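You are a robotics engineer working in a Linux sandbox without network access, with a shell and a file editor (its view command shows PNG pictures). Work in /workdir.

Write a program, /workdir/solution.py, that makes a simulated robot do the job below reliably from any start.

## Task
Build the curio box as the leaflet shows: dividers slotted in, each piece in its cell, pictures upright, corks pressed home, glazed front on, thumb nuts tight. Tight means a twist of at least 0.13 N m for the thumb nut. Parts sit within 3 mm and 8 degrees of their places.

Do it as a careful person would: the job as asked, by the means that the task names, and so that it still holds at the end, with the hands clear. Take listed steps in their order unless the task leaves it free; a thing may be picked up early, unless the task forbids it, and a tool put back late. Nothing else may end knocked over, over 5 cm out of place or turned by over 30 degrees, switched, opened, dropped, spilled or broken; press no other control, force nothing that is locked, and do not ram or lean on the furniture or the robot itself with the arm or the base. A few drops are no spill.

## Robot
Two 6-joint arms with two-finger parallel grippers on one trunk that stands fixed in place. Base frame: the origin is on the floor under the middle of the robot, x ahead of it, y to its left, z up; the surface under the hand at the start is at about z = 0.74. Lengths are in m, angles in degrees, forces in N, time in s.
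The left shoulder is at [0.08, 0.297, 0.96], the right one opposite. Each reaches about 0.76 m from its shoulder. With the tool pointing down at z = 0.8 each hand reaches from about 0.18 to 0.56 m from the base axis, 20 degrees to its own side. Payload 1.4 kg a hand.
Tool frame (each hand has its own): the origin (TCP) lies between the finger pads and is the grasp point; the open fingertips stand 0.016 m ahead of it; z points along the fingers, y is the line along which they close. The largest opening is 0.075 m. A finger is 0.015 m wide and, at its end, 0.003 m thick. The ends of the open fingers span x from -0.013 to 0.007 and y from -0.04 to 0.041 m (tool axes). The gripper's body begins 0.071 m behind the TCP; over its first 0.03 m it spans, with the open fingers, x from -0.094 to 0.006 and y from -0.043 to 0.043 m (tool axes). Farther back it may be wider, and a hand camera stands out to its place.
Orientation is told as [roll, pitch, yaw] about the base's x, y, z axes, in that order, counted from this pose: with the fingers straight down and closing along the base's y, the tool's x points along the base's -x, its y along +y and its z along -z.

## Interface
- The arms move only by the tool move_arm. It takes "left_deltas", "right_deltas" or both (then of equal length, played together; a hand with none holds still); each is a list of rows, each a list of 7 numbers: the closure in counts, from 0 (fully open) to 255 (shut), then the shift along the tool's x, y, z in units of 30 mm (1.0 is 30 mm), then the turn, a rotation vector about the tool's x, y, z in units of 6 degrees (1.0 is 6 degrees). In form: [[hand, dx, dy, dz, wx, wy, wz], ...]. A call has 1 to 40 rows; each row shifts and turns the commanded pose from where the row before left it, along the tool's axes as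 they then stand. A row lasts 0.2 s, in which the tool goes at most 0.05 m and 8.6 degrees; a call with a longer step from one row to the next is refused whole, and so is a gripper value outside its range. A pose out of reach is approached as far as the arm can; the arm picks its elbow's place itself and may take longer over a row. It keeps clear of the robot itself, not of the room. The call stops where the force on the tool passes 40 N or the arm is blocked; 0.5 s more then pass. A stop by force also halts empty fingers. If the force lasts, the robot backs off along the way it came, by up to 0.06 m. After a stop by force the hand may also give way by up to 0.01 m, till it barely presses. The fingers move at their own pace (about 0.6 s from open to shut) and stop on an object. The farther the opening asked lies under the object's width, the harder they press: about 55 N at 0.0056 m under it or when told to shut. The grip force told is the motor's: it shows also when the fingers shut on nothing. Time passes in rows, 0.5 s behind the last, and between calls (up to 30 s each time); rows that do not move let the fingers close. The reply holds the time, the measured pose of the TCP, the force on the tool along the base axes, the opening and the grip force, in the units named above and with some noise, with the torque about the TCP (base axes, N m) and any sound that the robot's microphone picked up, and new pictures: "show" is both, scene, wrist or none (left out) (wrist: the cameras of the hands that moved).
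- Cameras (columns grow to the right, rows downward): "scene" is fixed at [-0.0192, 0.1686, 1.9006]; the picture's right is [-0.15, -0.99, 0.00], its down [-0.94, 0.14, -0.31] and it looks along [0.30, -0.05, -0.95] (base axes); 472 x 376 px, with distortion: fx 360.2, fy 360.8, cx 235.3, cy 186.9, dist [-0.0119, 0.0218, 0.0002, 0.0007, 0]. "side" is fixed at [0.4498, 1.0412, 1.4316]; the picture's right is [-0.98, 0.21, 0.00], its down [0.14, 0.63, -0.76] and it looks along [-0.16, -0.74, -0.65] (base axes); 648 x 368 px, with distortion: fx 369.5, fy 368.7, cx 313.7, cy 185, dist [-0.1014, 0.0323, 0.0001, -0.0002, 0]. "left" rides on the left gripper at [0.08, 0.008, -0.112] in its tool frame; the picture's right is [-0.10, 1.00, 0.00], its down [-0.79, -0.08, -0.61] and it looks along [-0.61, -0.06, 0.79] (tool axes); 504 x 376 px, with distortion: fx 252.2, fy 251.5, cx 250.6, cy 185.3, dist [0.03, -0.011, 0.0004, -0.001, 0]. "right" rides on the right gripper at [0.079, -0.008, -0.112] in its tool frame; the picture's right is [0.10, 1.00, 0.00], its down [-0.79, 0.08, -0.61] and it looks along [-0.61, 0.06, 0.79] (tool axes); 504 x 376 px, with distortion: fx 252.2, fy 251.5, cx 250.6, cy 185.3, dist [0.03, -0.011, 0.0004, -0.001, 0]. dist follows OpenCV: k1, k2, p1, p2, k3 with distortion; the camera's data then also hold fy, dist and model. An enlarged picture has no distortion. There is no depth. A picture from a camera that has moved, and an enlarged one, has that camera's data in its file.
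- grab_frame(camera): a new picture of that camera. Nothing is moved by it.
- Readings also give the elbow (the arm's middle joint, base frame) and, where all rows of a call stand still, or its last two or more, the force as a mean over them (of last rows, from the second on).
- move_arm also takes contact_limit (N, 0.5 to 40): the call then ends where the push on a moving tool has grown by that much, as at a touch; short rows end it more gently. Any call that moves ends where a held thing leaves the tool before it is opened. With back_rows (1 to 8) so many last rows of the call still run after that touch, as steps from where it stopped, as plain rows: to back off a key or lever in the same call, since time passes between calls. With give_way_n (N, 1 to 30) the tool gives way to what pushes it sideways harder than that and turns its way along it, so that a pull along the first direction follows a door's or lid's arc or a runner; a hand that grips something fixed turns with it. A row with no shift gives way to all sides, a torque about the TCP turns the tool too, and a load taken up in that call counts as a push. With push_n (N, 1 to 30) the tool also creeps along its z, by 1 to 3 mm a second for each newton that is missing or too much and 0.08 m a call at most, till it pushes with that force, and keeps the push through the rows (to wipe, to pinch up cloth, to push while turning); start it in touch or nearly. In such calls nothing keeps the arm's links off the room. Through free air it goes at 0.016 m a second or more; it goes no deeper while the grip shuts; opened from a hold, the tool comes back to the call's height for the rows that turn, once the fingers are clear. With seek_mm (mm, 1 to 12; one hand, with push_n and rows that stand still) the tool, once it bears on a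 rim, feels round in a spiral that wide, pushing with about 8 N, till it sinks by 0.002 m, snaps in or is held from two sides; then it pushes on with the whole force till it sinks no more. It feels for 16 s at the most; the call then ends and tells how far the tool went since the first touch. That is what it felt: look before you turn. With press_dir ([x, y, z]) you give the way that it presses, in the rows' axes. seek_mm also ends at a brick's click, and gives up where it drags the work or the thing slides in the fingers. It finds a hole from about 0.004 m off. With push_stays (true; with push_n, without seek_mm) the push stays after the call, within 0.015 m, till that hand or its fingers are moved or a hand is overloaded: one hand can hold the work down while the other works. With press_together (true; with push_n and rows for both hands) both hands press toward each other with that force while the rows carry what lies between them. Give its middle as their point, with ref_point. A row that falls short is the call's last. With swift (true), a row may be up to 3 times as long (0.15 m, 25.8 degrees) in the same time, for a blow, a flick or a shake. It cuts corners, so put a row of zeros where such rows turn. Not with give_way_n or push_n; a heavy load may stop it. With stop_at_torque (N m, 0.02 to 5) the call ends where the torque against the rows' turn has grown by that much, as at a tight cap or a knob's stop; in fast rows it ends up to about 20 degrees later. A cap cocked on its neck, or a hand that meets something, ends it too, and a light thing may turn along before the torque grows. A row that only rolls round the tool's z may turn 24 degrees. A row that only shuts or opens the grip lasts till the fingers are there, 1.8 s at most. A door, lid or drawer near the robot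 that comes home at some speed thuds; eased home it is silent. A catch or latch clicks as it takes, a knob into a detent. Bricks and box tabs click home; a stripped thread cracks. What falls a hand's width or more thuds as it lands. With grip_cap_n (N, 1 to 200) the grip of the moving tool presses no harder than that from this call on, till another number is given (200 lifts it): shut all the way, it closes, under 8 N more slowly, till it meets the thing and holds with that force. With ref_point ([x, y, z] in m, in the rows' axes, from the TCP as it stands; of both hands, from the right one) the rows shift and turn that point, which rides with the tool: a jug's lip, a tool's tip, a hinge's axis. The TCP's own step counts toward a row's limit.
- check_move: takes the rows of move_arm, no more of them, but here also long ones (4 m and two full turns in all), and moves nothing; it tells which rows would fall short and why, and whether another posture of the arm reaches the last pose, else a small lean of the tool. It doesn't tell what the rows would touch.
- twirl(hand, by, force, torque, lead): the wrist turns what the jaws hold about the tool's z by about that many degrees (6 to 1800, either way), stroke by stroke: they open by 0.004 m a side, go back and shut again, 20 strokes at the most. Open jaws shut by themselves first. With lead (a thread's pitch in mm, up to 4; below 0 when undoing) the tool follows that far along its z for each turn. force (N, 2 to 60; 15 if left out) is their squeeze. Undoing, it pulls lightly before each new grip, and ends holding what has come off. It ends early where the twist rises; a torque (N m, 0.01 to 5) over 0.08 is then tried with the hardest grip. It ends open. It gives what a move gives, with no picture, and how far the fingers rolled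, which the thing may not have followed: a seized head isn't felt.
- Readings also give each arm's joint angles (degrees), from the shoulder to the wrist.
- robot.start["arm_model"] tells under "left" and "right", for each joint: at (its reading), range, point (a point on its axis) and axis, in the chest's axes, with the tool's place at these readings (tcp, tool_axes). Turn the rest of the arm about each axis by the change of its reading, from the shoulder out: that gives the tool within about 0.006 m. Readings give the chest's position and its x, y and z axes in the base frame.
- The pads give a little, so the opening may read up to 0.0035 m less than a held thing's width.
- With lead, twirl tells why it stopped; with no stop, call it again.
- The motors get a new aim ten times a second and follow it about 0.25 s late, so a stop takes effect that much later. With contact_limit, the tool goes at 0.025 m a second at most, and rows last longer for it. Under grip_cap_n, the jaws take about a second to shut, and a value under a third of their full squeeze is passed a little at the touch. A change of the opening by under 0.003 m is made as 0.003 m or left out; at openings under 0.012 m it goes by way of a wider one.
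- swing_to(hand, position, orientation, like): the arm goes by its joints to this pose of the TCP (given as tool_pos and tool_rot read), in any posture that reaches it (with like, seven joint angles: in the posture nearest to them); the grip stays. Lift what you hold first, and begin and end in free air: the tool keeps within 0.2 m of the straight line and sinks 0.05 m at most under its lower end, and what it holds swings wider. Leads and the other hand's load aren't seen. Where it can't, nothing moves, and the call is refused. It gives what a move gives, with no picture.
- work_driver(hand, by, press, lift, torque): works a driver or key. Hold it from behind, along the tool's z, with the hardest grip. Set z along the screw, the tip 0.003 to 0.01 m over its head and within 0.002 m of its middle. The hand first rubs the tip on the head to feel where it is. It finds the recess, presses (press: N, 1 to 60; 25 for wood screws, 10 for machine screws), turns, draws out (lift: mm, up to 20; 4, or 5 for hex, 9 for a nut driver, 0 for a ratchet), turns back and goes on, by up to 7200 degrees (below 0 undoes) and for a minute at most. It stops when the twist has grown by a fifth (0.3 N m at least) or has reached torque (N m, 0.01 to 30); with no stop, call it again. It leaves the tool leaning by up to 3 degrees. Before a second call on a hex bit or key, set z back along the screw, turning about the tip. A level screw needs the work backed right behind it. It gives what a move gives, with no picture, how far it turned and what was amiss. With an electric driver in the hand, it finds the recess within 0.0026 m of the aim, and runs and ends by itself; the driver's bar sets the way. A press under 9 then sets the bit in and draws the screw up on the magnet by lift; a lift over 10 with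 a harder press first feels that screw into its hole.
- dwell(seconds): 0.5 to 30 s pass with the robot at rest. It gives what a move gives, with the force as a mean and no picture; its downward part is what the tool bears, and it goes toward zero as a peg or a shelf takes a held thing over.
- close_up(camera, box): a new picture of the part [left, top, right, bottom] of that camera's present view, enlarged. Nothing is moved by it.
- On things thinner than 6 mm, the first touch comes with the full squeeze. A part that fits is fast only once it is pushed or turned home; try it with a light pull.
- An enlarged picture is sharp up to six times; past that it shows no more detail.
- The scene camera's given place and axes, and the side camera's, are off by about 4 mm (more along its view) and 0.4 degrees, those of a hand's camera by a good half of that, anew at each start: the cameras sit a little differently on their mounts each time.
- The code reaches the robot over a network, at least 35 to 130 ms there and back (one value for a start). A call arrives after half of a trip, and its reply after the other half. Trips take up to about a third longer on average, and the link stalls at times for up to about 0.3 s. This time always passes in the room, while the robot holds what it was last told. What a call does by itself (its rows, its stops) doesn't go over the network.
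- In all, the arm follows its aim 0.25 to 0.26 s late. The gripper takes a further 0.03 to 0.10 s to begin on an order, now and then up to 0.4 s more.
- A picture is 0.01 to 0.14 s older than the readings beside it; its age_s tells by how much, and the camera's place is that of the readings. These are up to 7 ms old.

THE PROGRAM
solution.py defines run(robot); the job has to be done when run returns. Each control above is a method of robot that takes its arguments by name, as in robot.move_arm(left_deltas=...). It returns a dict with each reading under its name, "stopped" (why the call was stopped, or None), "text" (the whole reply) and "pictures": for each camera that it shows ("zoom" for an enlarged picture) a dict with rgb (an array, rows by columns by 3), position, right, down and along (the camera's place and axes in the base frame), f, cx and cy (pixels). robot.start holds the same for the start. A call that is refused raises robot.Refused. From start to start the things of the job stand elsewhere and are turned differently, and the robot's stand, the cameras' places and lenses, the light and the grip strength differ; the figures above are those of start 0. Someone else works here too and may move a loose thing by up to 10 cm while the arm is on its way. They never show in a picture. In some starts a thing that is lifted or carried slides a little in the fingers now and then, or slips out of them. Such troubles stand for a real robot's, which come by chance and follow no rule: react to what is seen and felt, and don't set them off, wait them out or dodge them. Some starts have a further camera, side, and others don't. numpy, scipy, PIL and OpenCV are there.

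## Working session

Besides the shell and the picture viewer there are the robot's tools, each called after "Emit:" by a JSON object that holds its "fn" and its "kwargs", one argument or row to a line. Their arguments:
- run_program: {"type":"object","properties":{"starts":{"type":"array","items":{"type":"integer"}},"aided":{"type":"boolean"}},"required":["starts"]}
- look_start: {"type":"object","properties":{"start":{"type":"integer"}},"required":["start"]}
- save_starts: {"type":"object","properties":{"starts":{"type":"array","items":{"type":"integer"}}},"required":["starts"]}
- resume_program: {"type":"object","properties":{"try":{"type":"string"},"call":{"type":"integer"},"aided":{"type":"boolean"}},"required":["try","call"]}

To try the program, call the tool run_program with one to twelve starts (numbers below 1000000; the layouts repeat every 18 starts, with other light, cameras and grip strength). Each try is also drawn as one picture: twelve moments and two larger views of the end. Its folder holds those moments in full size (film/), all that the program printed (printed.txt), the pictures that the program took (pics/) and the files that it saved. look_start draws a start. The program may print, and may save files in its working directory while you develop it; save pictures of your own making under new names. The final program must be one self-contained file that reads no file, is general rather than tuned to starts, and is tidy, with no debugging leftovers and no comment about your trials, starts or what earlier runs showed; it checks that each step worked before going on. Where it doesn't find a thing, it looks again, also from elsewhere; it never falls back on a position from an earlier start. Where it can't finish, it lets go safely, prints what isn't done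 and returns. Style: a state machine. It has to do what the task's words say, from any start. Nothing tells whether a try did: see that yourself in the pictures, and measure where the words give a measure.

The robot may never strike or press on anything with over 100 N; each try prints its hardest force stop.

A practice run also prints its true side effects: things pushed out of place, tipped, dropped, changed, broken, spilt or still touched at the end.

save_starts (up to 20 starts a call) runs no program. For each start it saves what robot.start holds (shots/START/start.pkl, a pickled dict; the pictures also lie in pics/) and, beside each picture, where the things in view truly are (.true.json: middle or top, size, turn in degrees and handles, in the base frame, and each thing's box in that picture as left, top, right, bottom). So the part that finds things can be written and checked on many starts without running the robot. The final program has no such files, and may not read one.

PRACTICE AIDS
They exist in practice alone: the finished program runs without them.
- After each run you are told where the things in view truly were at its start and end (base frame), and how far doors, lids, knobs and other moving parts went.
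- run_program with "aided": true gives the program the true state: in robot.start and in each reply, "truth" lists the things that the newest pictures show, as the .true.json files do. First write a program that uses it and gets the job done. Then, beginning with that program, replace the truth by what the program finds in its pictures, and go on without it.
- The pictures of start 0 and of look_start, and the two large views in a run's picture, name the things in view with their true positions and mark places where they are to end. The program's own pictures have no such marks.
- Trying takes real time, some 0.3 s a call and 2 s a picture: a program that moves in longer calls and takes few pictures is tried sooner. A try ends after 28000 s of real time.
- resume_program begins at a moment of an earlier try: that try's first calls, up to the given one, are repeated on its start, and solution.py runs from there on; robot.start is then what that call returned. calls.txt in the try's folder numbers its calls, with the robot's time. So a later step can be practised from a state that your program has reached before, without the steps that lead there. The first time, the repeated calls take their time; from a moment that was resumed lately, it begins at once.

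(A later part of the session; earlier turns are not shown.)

```bash
cd /workdir; cat src/p5*.py src/p6*.py src/p7*.py
```

```text
# ---------------------------------------------------------------------------------------------
# Free space

class Terrain:
    """A height map of what stands on the table, widened by several margins."""
    MARGINS = (1, 2, 4, 7, 12)
    ORIGIN, SHAPE = np.array([0.0, -0.8]), (1000, 1700)

    def __init__(self, bodies, leaflet):
        heights = np.zeros(self.SHAPE, np.uint8)
        footprints = [apply(pose, solid.corners()) for pose, solids in bodies for solid in solids]
        footprints += [apply(leaflet, block_hull((x, 200), (-215, 215), (0, (x + 4) * 1.73)).corners())
                       for x in range(0, 150, 4)]
        for corners in sorted(footprints, key=lambda corners: corners[:, 2].max()):
            outline = cv2.convexHull(np.round((corners[:, :2] - self.ORIGIN)[:, ::-1] / MM * 8).astype(np.int32))
            cv2.fillConvexPoly(heights, outline, min((corners[:, 2].max() - TABLE_Z) / MM, 255), shift=3)
        heights[:165, 360:1240] = 123
        heights[int(leaflet[0, 3] / MM) + 190:] = 255
        self.maps = [cv2.dilate(heights, cv2.getStructuringElement(cv2.MORPH_ELLIPSE, (2 * m + 1, 2 * m + 1)))
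                     for m in self.MARGINS]

    def clearance(self, points, least=0):
        """The widest margin, in mm, by which all points stay beside what is higher than they are."""
        i, j = np.clip(np.round((points[:, :2] - self.ORIGIN) / MM), 0, np.subtract(self.SHAPE, 1)).astype(int).T
        height = np.minimum((points[:, 2] - TABLE_Z) / MM, 255)
        for margin, heights in list(zip(self.MARGINS, self.maps))[::-1]:
            if margin >= least and (height > heights[i, j]).all():
                return margin
        return 0


@functools.lru_cache(maxsize=None)
def hand_points(width_mm):
    """Points on the hand in the tool frame; those far from the fingertips stand out by a margin."""
    fingers = np.vstack([hull.edges()[0] for hull in finger_models(width_mm)])
    fingers[:, 0] *= np.where((fingers[:, 0] < 0) & (fingers[:, 2] < 0), 1.18, 1)
    points = [fingers[fingers[:, 2] > -30 * MM], fingers[::6]]
    points += [part for hull in (PALM, WRIST, CAMERA) for part in (hull.edges()[0], hull.corners())]
    return np.vstack(points)


def arm_points(side, q):
    """Points under the forearm and the wrist."""
    places = forward(side, q)[1]
    spine = np.vstack([np.linspace(places[2], places[3], 6), places[4]])
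    return (spine[:, None] + 0.035 * np.array([[1, 0, -1], [-1, 0, -1], [0, 1, -1], [0, -1, -1]])).reshape(-1, 3)


def body_points(arm, q):
    """Points on the hand, its load and the arm at these joint readings."""
    hand = np.vstack([hand_points(int(arm.width / MM))[::3], arm.load])
    return np.vstack([apply(arm.calibration.tool(arm.side, q), hand), arm_points(arm.side, q)])


def arm_body(arm):
    """The whole arm as a body that hides things."""
    places = forward(arm.side, arm.q)[1]
    cube = block_hull(*[(-45, 45)] * 3).corners()
    links = [Hull(np.vstack([a + cube, b + cube]) / MM) for a, b in zip(places[1:], places[2:])]
    return np.eye(4), links + [Posed(arm.pose, solid) for solid in arm.hand()[1] + [WRIST, CAMERA]]


def plan_swing(arm, goal, terrain, other):
    """Joint waypoints from where the arm is to `goal`, drawn back as far as it takes to pass freely."""
    others = cKDTree(body_points(other, other.q))

    def free(a, b):
        count = int(np.abs(b - a).max() / (3 * DEG)) + 2
        for k in range(1, count):
            q = a + (b - a) * k / count
            room = 15 * MM * min(1.0, np.abs(q - arm.q).max() / (12 * DEG), np.abs(q - goal).max() / (12 * DEG))
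            world = body_points(arm, q)
            if others.query(world[::4], distance_upper_bound=0.04)[0].min() < 0.04:
                return False
            if not terrain.clearance(world - UP * room, least=7 if room > 14 * MM else 1):
                return False
        return True

    def retreats(q):
        """Places to draw back to from these joint readings: straight up, or by the shoulder."""
        up = [inverse(arm.side, raised(forward(arm.side, q)[0], height)) for height in (0.04, 0.08, 0.13)]
        back = [np.clip(q + angle * DEG * np.array([0, -1, 0.45, 0.4, 0, 0]), JOINT_LOW + 0.1, JOINT_HIGH - 0.1)
                for angle in (12, 24, 40, 60)]
        return [q] + [via for via in up + back if slack(via) > 2 * DEG and free(q, via)]

    if free(arm.q, goal):
        return [goal]
    routes = [[arm.q, a, b, goal] for a, b in itertools.product(retreats(arm.q), retreats(goal))]
    for _, a, b, _ in sorted(routes, key=lambda route: np.abs(np.diff(route, axis=0)).max(1).sum()):
        if free(a, b):
            return [via for via in (a, b) if via is not arm.q and via is not goal] + [goal]
    return None


def looking_at(arm, point, axes, distance, row=-0.25):
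    """The tool pose with these axes that shows the point over the fingertips."""
    mount = arm.calibration.mounts[arm.side]
    return frame(axes, point - axes @ apply(mount, np.array([0, row, 1]) * distance))


def bearing(side, point):
    return np.arctan2(point[1] - SHOULDER[side][1], point[0] - SHOULDER[side][0])


# ---------------------------------------------------------------------------------------------
# The parts, and ways to grip and move them

HOVER = 45 * MM
ROUND = np.arange(24) * 15 * DEG
LEANS = np.array([20, 10, 30, 0, 40, -10, 48, -20]) * DEG
FINGERTIP = np.array([5, 0, 16]) * MM
NUT_OPENING, NUT_CAUGHT, NUT_SEATED, CORK_HOME = 32 * MM, 53.1, 48.4, 23.5


class Part:
    """One piece of the kit. `goal` is its pose in the case, `entry` the height at which it meets its seat,
    `tips` how far over its foot the fingertips stay, and `turns` the turns that leave it the same."""

    def __init__(self, name, solids, goal, entry, tips, widths, turns, bulk=None):
        self.name, self.kind, self.solids, self.bulk = name, name.split()[-1], solids, bulk or solids
        self.goal, self.entry, self.tips = at(*np.array(goal[:3]) * MM, *goal[3:]), entry * MM, tips * MM
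        self.widths, self.turns = np.array(widths) * MM, turns
        self.small = self.kind not in ("divider", "front")
        self.points = np.vstack([solid.corners() for solid in self.bulk])
        self.outline = self.points[::4] if self.small else np.vstack([solid.edges(np.ones(3))[0] for solid in solids])[::4]
        self.middle = (self.points.min(0) + self.points.max(0)) / 2
        self.pose, self.placed, self.done, self.tries = None, False, False, 0

    def width(self, grip):
        return grip[:2, 1] ** 2 @ self.widths / norm(grip[:2, 1]) ** 2

    def around(self, pose, factor):
        return apply(pose, (self.points - self.middle) * factor + self.middle)

    def grips(self):
        """Ways to hold it: how little each is liked, the tool's pose in the part's frame as it closes, and the
        pose that it has afterwards. These differ where a banked hand takes a divider that then swings into line."""
        yaws = np.arange(4) * np.pi / 2 if self.kind == "block" else [0.0]
        shifts, banks = [0.0], [0.0]
        if self.kind == "divider":
            shifts = np.array([0, -0.25, 0.25, -0.5, 0.5, -0.72, 0.72]) * self.points[:, 0].max()
            banks = np.array([0, -14, 14, -24, 24, -34, 34, -44, 44]) * DEG
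        for yaw, lean, shift, bank in itertools.product(yaws, LEANS, shifts, banks):
            cost = ((lean - 15 * DEG) / (25 * DEG)) ** 2 + (shift / 0.04) ** 2 + 0.3 * (len(yaws) > 1 and np.cos(yaw) > 0.5)
            tips = self.tips + 4 * MM * bool(bank)
            yield (cost + (1 + (bank / (25 * DEG)) ** 2) * bool(bank),
                   grip_at(yaw, lean, tips, shift, bank), grip_at(yaw, lean, tips, shift))


def grip_at(yaw, lean, tips, shift=0.0, bank=0.0):
    """The tool over a point on the x axis, with the lowest corner of its fingertips at the height `tips`."""
    axes = pointing(yaw, lean, bank)
    height = tips + 5 * MM * np.cos(lean) + 6 * MM * abs(np.sin(lean))
    return frame(axes, np.array([shift, 0, height]) - axes[:, 2] * 11 * MM)


def kit():
    """The parts in the leaflet's order."""
    both = np.array([0, np.pi])
    parts = [Part("long divider", LONG_DIVIDER, (0, 0, FLOOR), RIM, 22, (3, 3), both)]
    parts += [Part("short divider", SHORT_DIVIDER, (x, 0, FLOOR, np.pi / 2), RIM, 22, (3, 3), both) for x in (-64, 0, 64)]
    parts += [Part(f"{name} jar", jar_model(colour), (*CELLS[f"{name} jar"], FLOOR), SEAT_TOP, 8, (28, 28), ROUND, GLASS)
              for name, colour in PIGMENT.items()]
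    parts += [Part("cork", CORK, (*CELLS[f"{name} jar"], CORK_HOME + 1.7), FLOOR + 23, 8, (23, 23), ROUND)
              for name in PIGMENT]
    parts += [Part(f"{name} reel", reel_model(colour), (*CELLS[f"{name} reel"], FLOOR), PEG_TOP, 10, (25, 25), ROUND)
              for name, colour in THREAD.items()]
    parts += [Part(f"{name} block", [slab(30, 40, 0, 26, colour, dim(colour, 0.65), step=2 * MM)],
                   (*CELLS[f"{name} block"], FLOOR), SEAT_TOP, 10, (30, 40), [0.0]) for name, colour in PAINT.items()]
    parts += [Part("glazed front", FRONT, (0, 0, RIM), STUD_TOP, 11, (20, 20), both)]
    parts += [Part("thumb nut", NUT, (x, y, NUT_CAUGHT), STUD_TOP, 4.5, (20, 20), ROUND) for x, y in STUDS]
    return parts


def strain(arm, pose, opening, terrain, rise=HOVER):
    """How awkward it is to come down to this tool pose with this opening; infinite where it can't be done."""
    q = arm.angles(pose)
    room = slack(q)
    room = min(room, slack(arm.angles(raised(pose, rise)))) if room > 3 * DEG else room
    if room < 3 * DEG:
        return np.inf
    clearance = terrain.clearance(np.vstack([apply(pose, hand_points(int(opening / MM))), arm_points(arm.side, q)]))
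    return 15 * DEG / room + 5 / clearance + 0.3 * q[5] ** 2 if clearance else np.inf


def easiest(arm, poses, opening, terrain):
    return min(((strain(arm, pose, opening, terrain), pose) for pose in poses), key=lambda option: option[0])


def stroke(arm, nut, grip, terrain):
    """The cost of screwing down a nut with this grip, the tool's pose as a stroke begins, and the stroke's angle."""
    place = frame(None, nut[:3, 3])
    poses = [place @ at(yaw=bearing(arm.side, nut[:3, 3]) + a * DEG) @ grip for a in range(100, -101, -10)]
    good = "".join("x" if strain(arm, pose, NUT_OPENING, terrain, 0.03) < 5.5 else " " for pose in poses)
    longest = max(good.split(" "), key=len)
    if len(longest) < 5:
        return np.inf, poses[0], 0.0
    return 60 / (len(longest) - 1) - 3, poses[good.index(longest)], (len(longest) - 1) * 10 * DEG


class Route(NamedTuple):
    """One carry: the tool's pose in the part's frame as it closes and afterwards, and its pose at the end.
    With a `stage`, the part is put down there on its way."""
    cost: float
    arm: Arm
    pinch: np.ndarray
    grip: np.ndarray
    end: np.ndarray
    stage: np.ndarray = None


class Router:
    """Finds the easiest way to get a part from where it is to its goal."""
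    PICK_ROOM, PLACE_ROOM, EASY, DETOUR = 14 * MM, 7 * MM, 9.0, 4.0

    def __init__(self, arms, part, goal, terrain):
        self.part, self.terrain = part, terrain
        self.ways = [(arm, *grip) for arm in arms for grip in part.grips()]
        ends = {}
        for arm, _, _, grip in self.ways:
            if (arm, grip.tobytes()) not in ends:
                ends[arm, grip.tobytes()] = (stroke(arm, goal, grip, terrain)[:2] if part.kind == "nut"
                                             else self.reach(arm, goal, grip, self.PLACE_ROOM))
        self.ends = [ends[arm, grip.tobytes()] for arm, _, _, grip in self.ways]

    def reach(self, arm, pose, grip, room):
        opening = self.part.width(grip) + room
        return easiest(arm, [pose @ at(yaw=turn) @ grip for turn in self.part.turns], opening, self.terrain)

    def picks(self, pose):
        """For each way of holding, the route that lifts the part from this pose and leads nowhere yet."""
        routes = []
        for arm, cost, pinch, grip in self.ways:
            effort, tool = self.reach(arm, pose, pinch, self.PICK_ROOM)
            turn = inv(pose) @ tool @ inv(pinch)
            routes.append(Route(cost + effort, arm, turn @ pinch, turn @ grip, tool))
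        return routes

    def best(self, pose, stages):
        """The best route from this pose, by way of one of the `stages` if need be; None if there is none."""
        picks = self.picks(pose)
        best = min((pick._replace(cost=pick.cost + cost, end=end) for pick, (cost, end) in zip(picks, self.ends)),
                   key=lambda route: route.cost)
        firsts = sorted((pick for pick in picks if pick.cost < np.inf), key=lambda pick: pick.cost)[:4]
        lasts = sorted(((way[1] + end[0], way[0], way[3]) for way, end in zip(self.ways, self.ends)
                        if end[0] < np.inf and np.array_equal(way[2], way[3])), key=lambda last: last[0])[:4]
        for stage in stages if best.cost > self.EASY and firsts and lasts else ():
            rest = self.DETOUR + 3 * gap_xy(stage, pose) + min(
                cost + self.reach(arm, stage, grip, self.PICK_ROOM)[0] for cost, arm, grip in lasts)
            for first in firsts:
                if first.cost + rest < best.cost:
                    cost, end = self.reach(first.arm, stage, first.grip, self.PICK_ROOM)
                    if first.cost + cost + rest < best.cost:
                        best = first._replace(cost=first.cost + cost + rest, end=end, stage=stage)
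        return best if best.cost < np.inf else None


# ---------------------------------------------------------------------------------------------
# Finding things on the mat

BENCH = np.array([[0.12, -0.66], [0.88, 0.84]])
HALF_TURN = np.arange(18) * 10 * DEG


def tint(colour, mat=MAT):
    """How a colour differs from the mat's: two shares of hue and a lesser one of brightness."""
    r, g, b = np.moveaxis(np.log((colour + 25.0) / (np.asarray(mat) + 25.0)), -1, 0)
    return np.stack([r - g, b - g, 0.4 * (r + g + b) / 3], -1).astype(np.float32)


def mat_colour(colours):
    """Of the hues that many of these colours have, the greenest is the mat's."""
    colours = colours[colours.max(-1) > 60]
    if len(colours) < 100:
        return np.array(MAT, float)
    hues = np.clip(np.round(tint(colours)[:, :2] / 0.01), -60, 60).astype(int) + 60
    counts = cv2.GaussianBlur(np.histogram2d(*hues.T, bins=np.arange(122))[0], (0, 0), 1.5)
    modes = np.argwhere((counts == cv2.dilate(counts, np.ones((7, 7)))) & (counts > 0.2 * counts.max()))
    return np.median(colours[norm(hues - modes[modes.sum(1).argmin()]) < 4], axis=0)


class Overview:
    """The tints that one camera sees over a part of the table, as a map in the plane of the small parts."""
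    CELL, LEVEL = 1.5 * MM, TABLE_Z + 12 * MM

    def __init__(self, pictures, area, hiding=()):
        self.pictures, self.eye = pictures, pictures[0].pose[:3, 3]
        x, y = np.meshgrid(*(np.arange(low, high, self.CELL) for low, high in area.T), indexing="ij")
        self.points = np.dstack([x, y, 0 * x + self.LEVEL])
        whole = pictures[0].sample(pictures[0].pixels(self.points))
        self.seen, colour = pictures[0].inside(pictures[0].pixels(self.points)), whole.copy()
        for tile in pictures[1:]:
            pixels = tile.pixels(self.points)
            inside = tile.inside(pixels, 1) & self.seen
            if inside.sum() > 100:
                values = tile.sample(pixels)[inside]
                colour[inside] = values * np.median((whole[inside] + 1) / (values + 1), axis=0)
        self.hide(hiding)
        tints = tint(colour * MAT / mat_colour(colour[self.seen][::5]))
        plain = (self.seen & (norm(tints[..., :2]) < 0.06) & (abs(tints[..., 2]) < 0.2)).astype(np.float32)
        sums = cv2.blur(np.dstack([tints * plain[..., None], plain]), (75, 75))
        self.tints = tints - sums[..., :3] / (sums[..., 3:] + 0.03)
        self.bare = self.seen & (norm(self.tints * [1, 1, 0.4]) < 0.07)

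    def keep_to_mat(self):
        """Leaves out what lies beyond the mat's outline, and returns that outline's inside."""
        patches = cv2.findNonZero(cv2.erode(self.bare.astype(np.uint8), np.ones((13, 13))))
        mat = np.zeros(self.seen.shape, np.uint8)
        if patches is not None:
            cv2.fillConvexPoly(mat, cv2.convexHull(patches), 1)
        self.seen &= cv2.dilate(mat, np.ones((13, 13))) > 0
        return mat

    def hide(self, bodies, margin=2):
        """Leaves out what these bodies cover."""
        covered = np.zeros(self.seen.shape, np.uint8)
        for corners in (apply(pose, solid.corners()) for pose, solids in bodies for solid in solids):
            reach = (self.LEVEL - self.eye[2]) / np.minimum(corners[:, 2:] - self.eye[2], -5 * MM)
            cells = self.cell(self.eye + (corners - self.eye) * reach)
            cv2.fillConvexPoly(covered, cv2.convexHull(cells[:, ::-1].astype(np.int32)), 1)
        self.seen = self.seen & (cv2.dilate(covered, np.ones((2 * margin + 1,) * 2)) == 0)

    def cell(self, points):
        return np.round((points[..., :2] - self.points[0, 0, :2]) / self.CELL).astype(int)

    def share(self, mask, point):
        """How much of a small patch around the point, as the camera sees it, the mask holds."""
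        i, j = np.clip(self.cell(self.eye + (point - self.eye) * (self.LEVEL - self.eye[2]) / (point - self.eye)[2]),
                       4, np.subtract(mask.shape, 5))
        return mask[i - 4:i + 5, j - 4:j + 5].mean()

    def render(self, pose, solids, step):
        """The model's tints on a patch of the map, where it covers it, and the patch's first cell."""
        corners = apply(pose, np.vstack([solid.corners() for solid in solids]))
        cells = self.cell(self.eye + (corners - self.eye) * (self.LEVEL - self.eye[2]) / (corners[:, 2:] - self.eye[2]))
        first = cells.min(0) - 3 * step
        x, y = np.meshgrid(*(self.points[0, 0, k] + np.arange(first[k], cells[:, k].max() + 4 * step, step) * self.CELL
                             for k in range(2)), indexing="ij")
        rays = np.c_[x.ravel(), y.ravel(), 0 * x.ravel() + self.LEVEL] - self.eye
        colour = cast([(pose, solids)], self.eye, rays)[0].reshape(*x.shape, 3)
        cover = cv2.dilate(np.isfinite(colour[..., 0]).astype(np.float32), np.ones((5, 5)))
        return cv2.GaussianBlur(np.nan_to_num(tint(colour)), (0, 0), 0.6), cover, first

    def match(self, pose, solids, reach, step=1):
        """Slides the model up to `reach`. Gives its best likeness to the map, up to 1, and its pose there."""
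        (model, cover, first), slide = self.render(pose, solids, step), int(reach / self.CELL / step)
        rows, columns = (first[k] + np.arange(-slide, model.shape[k] + slide) * step for k in range(2))
        i, j = np.ix_(np.clip(rows, 0, self.seen.shape[0] - 1), np.clip(columns, 0, self.seen.shape[1] - 1))
        known = (self.seen[i, j] & (i == rows[:, None]) & (j == columns)).astype(np.float32)
        tints = self.tints[i, j] * known[..., None]
        if solids is LEAFLET:
            tints, model = (known * ~self.bare[i, j])[..., None], np.minimum(norm(model) / 0.1, 1)[..., None]
        common, own, other = (cv2.matchTemplate(a, b, cv2.TM_CCORR) for a, b in (
            (tints, model), (0.3 + 0.7 * known, (model**2).sum(-1)), ((tints**2).sum(-1), cover)))
        likeness = 2 * common / (own + other + 1e-6)
        best = np.array(np.unravel_index(likeness.argmax(), likeness.shape))
        return float(likeness.max()), shifted(pose, np.r_[(best - slide) * step * self.CELL, 0])

    def best(self, poses, solids, reach, step=1):
        return max((self.match(pose, solids, reach, step) for pose in poses), key=lambda match: match[0])

    def find_large(self, solids, turns):
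        """The likeness and the pose of a large thing, which may also stand the other way round."""
        middle = self.points.mean((0, 1))
        pose = self.best([on_table(*middle[:2], yaw) for yaw in turns], solids, 0.75, 4)[1]
        flips = (0, np.pi) if np.ptp(turns) > 2 else (0,)
        pose = self.best([pose @ at(yaw=flip + a * DEG) for flip in flips for a in (-4, 0, 4)], solids, 0.05, 3)[1]
        return self.best([pose @ at(yaw=a * DEG) for a in (-2, -1, 0, 1, 2)], solids, 0.012, 2)

    def find_small(self, models):
        """For each spot on the mat that is as large as a part, the likeness and the pose of each model."""
        foreign = ~self.bare & self.seen
        foreign = cv2.morphologyEx(foreign.astype(np.uint8), cv2.MORPH_CLOSE, np.ones((3, 3)))
        depth = cv2.GaussianBlur(cv2.distanceTransform(foreign, cv2.DIST_L2, 5), (0, 0), 2) * self.CELL
        spots = []
        for i, j in np.argwhere((depth > 3.5 * MM) & (depth == cv2.dilate(depth, np.ones((15, 15))))):
            here, spot = on_table(*self.points[i, j, :2]), {}
            for name, solids in models.items():
                spot[name] = self.match(here, solids, 12 * MM)
                if "block" in name and depth[i, j] > 7 * MM and spot[name][0] > 0.4:
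                    pose = self.best([spot[name][1] @ at(yaw=a) for a in ROUND[:12]], solids, 5 * MM)[1]
                    spot[name] = self.best([pose @ at(yaw=a * DEG) for a in range(-6, 7, 3)], solids, 3 * MM)
            spots.append((*max(spot.values(), key=lambda match: match[0]), spot))
        spots.sort(key=lambda spot: -spot[0])
        return [spot for k, (likeness, pose, spot) in enumerate(spots)
                if likeness > 0.55 and all(gap_xy(pose, better[1]) > 19 * MM for better in spots[:k])]


def scan(robot, whole, area):
    """The scene camera's picture, followed by close-ups that cover the area at about a pixel a millimetre."""
    x, y = np.meshgrid(*(np.arange(low, high, 0.02) for low, high in area.T))
    points = np.c_[x.ravel(), y.ravel(), 0 * x.ravel() + TABLE_Z]
    pixels = whole.pixels(points)
    pixels = pixels[whole.inside(pixels)]
    size = whole.size / np.clip(norm(points.mean(0) - whole.pose[:3, 3]) / whole.focal[0] / MM, 1, 6)
    pictures = [whole]
    if len(pixels):
        low, span = pixels.min(0), np.ptp(pixels, axis=0)
        counts = np.maximum(np.ceil(span / (0.92 * size)), 1)
        for index in np.unique(np.minimum((pixels - low) // ((span + 1) / counts), counts - 1), axis=0):
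            corner = np.clip(low + (index + 0.5) * span / counts - size / 2, 0, whole.size - size)
            pictures.append(enlarged(robot, "scene", whole, corner, corner + size))
    return pictures


def read_block(picture, pose, name):
    """Which way the drawing on a block's top lies: how well it matches at best, and the block's pose for that."""
    drawing = np.array([[float(digit) for digit in row] for row in DRAWINGS[name.split()[0]].split()], np.float32)
    drawing = cv2.resize(drawing, None, fx=2, fy=2, interpolation=cv2.INTER_CUBIC)
    x, y = np.meshgrid(np.arange(-14.5, 15) * 1.25, np.arange(18.5, -19, -1) * 1.25)
    options = []
    for turn in np.add.outer([0, 90, 180, 270], [-6, 0, 6]).ravel() * DEG:
        turned = pose @ at(yaw=turn)
        blue = picture.sample(picture.pixels(apply(turned, np.dstack([x, y, 0 * x + 26]) * MM)))[..., 2]
        likeness = cv2.matchTemplate(cv2.GaussianBlur(blue, (0, 0), 0.7), drawing, cv2.TM_CCOEFF_NORMED)
        row, column = np.unravel_index(likeness.argmax(), likeness.shape)
        options.append((float(likeness.max()), turned @ at((column - 5) * 1.25 * MM, (5 - row) * 1.25 * MM)))
    return max(options, key=lambda option: option[0])
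```

```bash
cd /workdir; cat src/p8*.py src/p9*.py
```

```text
# ---------------------------------------------------------------------------------------------
# What is known of the bench

class Bench:
    """The poses of the case, the rack, the leaflet and the parts, and the ways to measure them."""

    def __init__(self, robot):
        self.robot, self.parts = robot, kit()
        self.case = self.rack = self.leaflet = None
        self.fix, self.spaces, self.empty = np.eye(4), np.zeros((0, 3)), []

    def missing(self):
        return [part for part in self.parts if part.pose is None]

    def others(self, but=None):
        return [part for part in self.parts if part is not but and part.pose is not None]

    def bodies(self, but=None):
        return [(self.case, CASE), (self.rack, RACK)] + [(part.pose, part.bulk) for part in self.others(but)]

    def scenery(self, part):
        """The bodies that a picture of this part may show beside it."""
        return [TABLE] + [body for body in self.bodies(part) if gap_xy(body[0], part.pose) < 0.1 + 0.2 * (len(body[1]) != 1)
                          or body[1] is RACK]

    def terrain(self, but=None):
        return Terrain(self.bodies(but), self.leaflet) if self.leaflet is not None else Terrain([], on_table(0.8, 0))

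    def marks(self):
        """The case with the large parts that are built in."""
        return CASE + [Posed(part.goal, solid) for part in self.parts if part.placed and not part.small
                       for solid in part.solids]

    def in_case(self, pose):
        return (np.abs((inv(self.case) @ pose)[:2, 3]) < [0.135, 0.072]).all()

    def in_rack(self, pose):
        return (np.abs((inv(self.rack) @ pose)[:2, 3]) < [0.15, 0.048]).all()

    def move_case(self, pose):
        for part in self.others() if self.case is not None else ():
            if self.in_case(part.pose):
                part.pose = pose @ inv(self.case) @ part.pose
        self.case = pose

    def move_rack(self, pose):
        if self.rack is None:
            for part, (_, (x, y)) in zip(self.parts, RACK_SLOTS):
                part.pose = pose @ at(x * MM, y * MM, 5 * MM)
        else:
            for part in self.others():
                if part.kind == "divider" and self.in_rack(part.pose):
                    part.pose = pose @ inv(self.rack) @ part.pose
        self.rack = pose

    def move_all(self, change):
        """Corrects all that the scene camera has told."""
        self.fix, self.case, self.rack, self.leaflet = (change @ pose for pose in (self.fix, self.case, self.rack, self.leaflet))
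        self.spaces = apply(change, self.spaces)
        for part in self.others():
            part.pose = change @ part.pose

    def scene(self):
        picture = Picture(self.robot.grab_frame(camera="scene")["pictures"]["scene"])
        picture.pose = self.fix @ picture.told
        return picture

    def find_case(self, whole, hiding):
        """Finds the case in the scene picture. The first time, its size also tells the camera's true height."""
        view = Overview([whole], BENCH, hiding)
        view.keep_to_mat()
        contents = [Posed(part.goal, solid) for part in self.parts if part.placed and part.small for solid in part.solids]
        likeness, pose = view.find_large(self.marks() + contents, HALF_TURN if self.case is None else [yaw_of(self.case)])
        zoom = close_up(self.robot, "scene", whole, apply(pose, block_hull((-160, 160), (-95, 95), (0, 60)).corners()))
        fit = Fit([zoom], pose, self.marks(), [TABLE, (pose, contents)],
                  [0.005, 0.005, 0.01 if self.case is None else 1e-4, 1e-3, 1e-3, 0.03], reach=12)
        note("find_case", likeness, fit.score, inv(pose) @ fit.pose, inv(pose if self.case is None else self.case) @ fit.pose)  #D
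        if likeness < 0.5 or fit.score < 0.35:
            raise Trouble("the case isn't found")
        if self.case is None:
            self.fix = levelled(fit.pose) @ inv(fit.pose)
            whole.pose = self.fix @ whole.told
        self.move_case(levelled(fit.pose))

    def survey(self, arms):
        """Finds everything that the scene camera shows."""
        whole, hiding = self.scene(), [PLATE] + [arm_body(arm) for arm in arms]
        self.find_case(whole, hiding)
        view = Overview(scan(self.robot, whole, BENCH), BENCH, hiding)
        inland = cv2.erode(view.keep_to_mat(), np.ones((31, 31)), borderValue=0) > 0
        self.spaces = view.points[::20, ::20][inland[::20, ::20]]
        view.hide([(self.case, self.marks())])
        likeness, rack = view.find_large(FULL_RACK, HALF_TURN if self.rack is None else [yaw_of(self.rack)])
        if likeness < 0.5:
            raise Trouble("the rack isn't found")
        self.move_rack(rack)
        view.hide([(rack, FULL_RACK)], 3)
        front = next(part for part in self.parts if part.kind == "front")
        if not front.placed:
            likeness, pose = view.find_large(FRONT, HALF_TURN)
            front.pose = pose if likeness > 0.5 else None
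            view.hide([(pose, FRONT_PANE)] * (likeness > 0.5), 3)
        if self.leaflet is None:
            self.leaflet = view.find_large(LEAFLET, [0.0])[1]
        view.hide([(self.leaflet, LEAFLET)], 3)
        self.assign(view, [part for part in self.parts if part.small and not part.placed])

    def assign(self, view, parts):
        """Shares out the spots in a view among these parts. A part whose place is hidden stays where it was."""
        spots = [spot for spot in view.find_small({part.name: part.solids for part in parts})
                 if all(gap_xy(pose, max(spot.values(), key=lambda match: match[0])[1]) > 0.012 for pose in self.empty)]
        scores = np.full((len(parts), len(spots) + len(parts)), 0.58)
        for row, part in zip(scores, parts):
            row[:len(spots)] = [likeness + 0.06 * (part.pose is not None and gap_xy(part.pose, pose) < 0.02)
                                for likeness, pose in (spot[part.name] for spot in spots)]
        for part, column in zip(parts, linear_sum_assignment(scores, maximize=True)[1]):
            if column < len(spots):
                part.pose = spots[column][part.name][1]
                if part.kind == "block":
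                    picture = min(view.pictures[1:] or view.pictures,
                                  key=lambda tile: np.abs(tile.pixels(part.pose[:3, 3]) / tile.size - 0.5).max())
                    part.pose = read_block(picture, part.pose, part.name)[1]
            elif part.pose is not None and view.share(view.seen, apply(part.pose, part.middle)) > 0.7:
                part.pose = None
        note("assign", len(spots), [p.name for p in parts if p.pose is None], np.sort(scores.max(1))[:3])  #D

    def disturbed(self):
        """Whether the scene picture shows bare mat where something should be."""
        view = Overview([self.scene()], BENCH)
        points = [apply(part.pose, part.middle) for part in self.others() if part.small]
        points += [apply(self.case, [x, y, 0.02]) for x in (-0.12, 0.12) for y in (-0.055, 0.055)]
        points += [apply(self.rack, [x, y, 0.012]) for x in (-0.135, 0.135) for y in (-0.03, 0.03)]
        points += [apply(part.pose, [x, y, 0.006]) for part in self.others() if part.kind == "front"
                   for x in (-0.133, 0.133) for y in (-0.07, 0.07)]
        shares = [view.share(view.bare, point) for point in points]
        if max(shares) > 0.4: note("disturbed", max(shares), points[int(np.argmax(shares))] / MM)  #D
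        return max(shares) > 0.65

    def sight(self, arm, hiding=()):
        """A picture of the hand's camera and the tool's pose, both set right by the case that the picture shows."""
        picture = arm.picture()
        scenery = [TABLE, arm.hand(), *hiding] + [(part.pose, part.bulk) for part in self.parts if part.placed and part.small]
        best = None
        for reach in (9, 26):
            fit = Fit([picture], self.case, self.marks(), scenery, np.array([0.004] * 3 + [0.01] * 3) * reach / 9,
                      axes=arm.pose, reach=reach, rounds=(4, 3, 2, 2))
            best = fit if best is None or fit.score > best.score + 0.05 else best
            if best.score > 0.55:
                break
        self.score = best.score, best.count  #D
        if best.score < 0.45: keep("sight", picture, best, scenery)  #D
        if best.score < 0.3:
            raise Trouble("the hand's camera doesn't show the case where it was")
        fix = self.case @ inv(best.pose)
        picture.pose = fix @ picture.pose
        return picture, fix @ arm.pose

    def follow_case(self, arm, tool, share=1.0):
        """Moves the case toward where the arm's readings put it, given the tool's pose from a sight."""
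        self.move_case(blend(self.case, levelled(frame(self.case[:3, :3], (arm.pose @ inv(tool) @ self.case)[:3, 3])), share))

    def close_fit(self, arm, picture, tool, part, pose, sigma, scenery=(), depths=(-4, -2, 2, 4)):
        """Fits a small part to a close-up. `sigma` holds in the tool's axes."""
        zoom = close_up(self.robot, arm.side, picture, part.around(pose, 1.3))
        middle = apply(pose, part.middle)
        variants = [shifted(pose, unit(middle - zoom.pose[:3, 3]) * depth * MM) for depth in depths]
        fit = Fit([zoom], pose, part.bulk, [arm.hand(tool, 1.0), *scenery], sigma, axes=frame(tool[:3, :3], middle),
                  reach=24, blind=True, rounds=(5, 4, 3, 2), variants=variants)
        if fit.score < 0.45: keep("close", zoom, fit, [arm.hand(tool, 1.0), *scenery])  #D
        return fit


# ---------------------------------------------------------------------------------------------
# Feeding a held part into its place

class Insertion:
    """Guides a held part by sight. Poses called `relative` are told from the part's goal.

    For a large part, the other arm is the `helper`: its camera shows from the side how the part hangs in the fingers.
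    """

    def __init__(self, bench, arm, helper, part, held, goal):
        self.bench, self.arm, self.helper, self.part, self.held, self.goal = bench, arm, helper, part, held, goal
        self.depth, self.bias, self.tool = part.entry - part.goal[2, 3], np.zeros(6), arm.pose

    def tool_at(self, relative):
        return self.goal @ relative @ inv(self.held)

    def helper_pose(self, terrain):
        """The pose from which the other hand has the best view of the part, clear of the working arm."""
        arm, helper, part = self.arm, self.helper, self.part
        busy = cKDTree(np.vstack([body_points(arm, arm.angles(self.tool_at(at(z=z)))) for z in (0, 0.04, 0.09)]))
        marks = apply(raised(self.goal, self.depth), part.outline[::1 + len(part.outline) // 60])
        holder = (self.tool_at(at(z=self.depth)), arm.hand()[1] + [WRIST, CAMERA])
        face = self.goal[:3, 1] if part.kind == "divider" else UP
        options = []
        for yaw, lean, distance, row in itertools.product(np.arange(0, 131, 15) * np.sign(SHOULDER[arm.side][1]),
                                                          (0, 12, 24, 36, 48), (0.29, 0.33, 0.38), (-0.15, -0.36)):
            pose = looking_at(helper, marks.mean(0), pointing(yaw * DEG, lean * DEG), distance, row)
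            q, camera = helper.angles(pose), pose @ helper.calibration.mounts[helper.side]
            if slack(q) < 6 * DEG or camera[0, 3] < 0.15:
                continue
            body = body_points(helper, q)
            if terrain.clearance(body - UP * 0.02, 12) and busy.query(body[::3])[0].min() > 0.055:
                local, rays = apply(inv(camera), marks), marks - camera[:3, 3]
                seen = np.mean((np.abs(local[:, :2] / local[:, 2:]) < [0.93, 0.7]).all(1)
                               & (cast([holder, helper.hand(pose)], camera[:3, 3], rays)[1] > 1))
                options.append((seen**2 * min(abs(unit(rays.mean(0)) @ face), 0.55) / distance**0.5, pose))
        note("helper", len(options), max([o[0] for o in options] + [0]))  #D
        return max(options, key=lambda option: option[0])[1] if options else None

    def look(self, wide=False):
        """The part's relative pose."""
        picture, self.tool = self.bench.sight(self.arm, [(self.arm.pose @ self.held, self.part.bulk)])
        if not self.part.small:
            self.fit_large(picture, wide)
        elif wide:
            pose = self.tool @ self.held
            fit = self.bench.close_fit(self.arm, picture, self.tool, self.part, pose, [0.002, 0.0005, 0.002, 0.01, 0.03, 0.01])
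            note("  in hand", fit.score, inv(self.tool) @ fit.pose @ inv(self.held))  #D
            if fit.score > 0.6 and np.abs(apply(fit.pose, self.part.points) - apply(pose, self.part.points)).max() > 1.2 * MM:
                self.held = inv(self.tool) @ fit.pose
        relative = inv(self.goal) @ self.tool @ self.held
        note("  look", relative, self.bench.score, self.arm.force)  #D
        return relative

    def fit_large(self, picture, wide):
        """Measures how a large part hangs in the fingers."""
        bench, part, tool = self.bench, self.part, self.tool
        pictures, holder = [picture], (tool, self.arm.hand()[1] + [CAMERA])
        scenery = [TABLE, (bench.case, bench.marks()), holder]
        if self.helper:
            side, stand = bench.sight(self.helper, [holder, (tool @ self.held, part.bulk)])
            pictures.insert(0, close_up(bench.robot, self.helper.side, side, part.around(tool @ self.held, [1.1, 1.1, 1.4])))
            scenery.append(self.helper.hand(stand))
        variants = [tool @ frame(rot_y(a * DEG)) @ self.held for a in (-12, -9, -6, -4, -2, 2, 4, 6, 9, 12)]
        fit = Fit(pictures, tool @ self.held, part.solids, scenery, [0.004, 0.001, 0.004, 0.01, 0.05, 0.005], axes=tool,
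                  reach=14 if wide else 0, rounds=(6, 4, 3, 2, 2), blind=part.kind == "divider", variants=variants)
        note("  large", fit.score, fit.count, inv(tool) @ fit.pose @ inv(self.held))  #D
        if wide or fit.score < 0.5: keep("large", pictures[0], fit, scenery)  #D
        if fit.score > 0.4:
            self.held = inv(tool) @ fit.pose

    def align(self, wanted, probes, tolerance):
        """Comes down again and again, learning the arm's error, till the probes are where `wanted` puts them."""
        self.arm.line(raised(self.tool_at(wanted), 0.009))
        for gain in (1.0, 0.8, 0.6, 0.5, 0.5, 0.4, 0.4, 0.4):
            self.arm.come_down(self.tool_at(wanted), self.bias)
            reached = self.look()
            if (np.abs(apply(reached, probes) - apply(wanted, probes)) < np.multiply(tolerance, MM)).all():
                break
            self.bias += (self.arm.angles(self.tool_at(wanted)) - self.arm.angles(self.tool)) * gain

    def command(self, poses):
        self.arm.send([self.arm.biased(self.tool_at(relative), self.bias) for relative in poses])

    def drop_in(self):
        """Lowers the part straight into its seat, feeling round where it bears on the rim. Tells whether it is in."""
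        arm, kind = self.arm, self.part.kind
        probes = np.array([(x, y, 0) for x, y in {"front": STUDS, "block": [(-15, -20), (15, 20)]}.get(kind, [(0, 0)])]) * MM
        self.align(at(z=self.depth + 3 * MM), probes, (0.45, 0.45, 2) if len(probes) == 1 else (0.65, 0.65, 2.5))
        arm.sink(8 * MM)
        for radius in (2, 3.2, 4.5, None):
            if apply(self.look(), probes)[:, 2].max() < max(self.depth - 2 * MM, self.depth / 2):
                break
            if radius is None:
                return False
            arm.wiggle(radius * MM)
        arm.sink(self.depth, 4)
        for _ in range(3):
            arm.wiggle(2 * MM, 1)
            if apply(self.look(), probes)[:, 2].max() < 1.5 * MM + 0.5 * MM * (kind == "front"):
                return True
            arm.sink(3 * MM)
        return False

    def slot_in(self):
        """Feeds a divider in, first the end near the hand, then the other one. Tells whether it is down."""
        grip, half = inv(self.held), self.part.points[:, 0].max()
        end = np.sign(grip[0, 3] if abs(grip[0, 3]) > 0.012 else grip[0, 0])
        ends = np.array([[end * half, 0, 0], [-end * half, 0, 0]])

        def posed(back, aside, height, rise, swing=0.0):
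            """The near end drawn back, aside and over the rim; the far end higher and swung aside (all in mm)."""
            turn = rot_z(-end * swing * MM / 2 / half) @ rot_y(end * rise * MM / 2 / half)
            return at(end * (half - back * MM), aside * MM, self.depth + height * MM) @ frame(turn) @ at(-end * half)

        def heights():
            return (apply(self.look(), ends)[:, 2] - self.depth) / MM

        def to_and_fro(amount):
            return amount * np.array([1, 1, -1, -1, 1, 1, -1, -1, 0])

        self.align(posed(1, 0, 3, 7), ends, [(0.9, 0.35, 2), (3, 0.9, 3)])
        self.command([posed(1, 0, height, 7) for height in (0, -2, -4)])
        for amount in (3, 4.5, 6, None):
            if heights()[0] < -1.5:
                break
            if amount is None:
                return False
            self.command([posed(1, aside, -4, 7) for aside in to_and_fro(amount)])
        self.command([posed(back, 0, -5, rise) for back, rise in ((-2, 7), (-3, 5), (-3, 2), (-3, 0), (-3, -2))])
        for amount in (4, 7, 10, 13, None):
            now = heights()
            if now[1] < -1.5:
                break
            if amount is None:
                return False
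            self.command([posed(-3, 0, -5, -2, swing) for swing in to_and_fro(amount)])
        for _ in range(8):
            self.command([posed(0, 0, height, 0) for height in np.linspace(now.mean(), now.mean() - 12, 4)[1:]])
            before, now = now, heights()
            if now.mean() > before.mean() - 2:
                if now.max() < 4 - self.depth / MM:
                    return True
                self.arm.wiggle(2 * MM)
        return False
```

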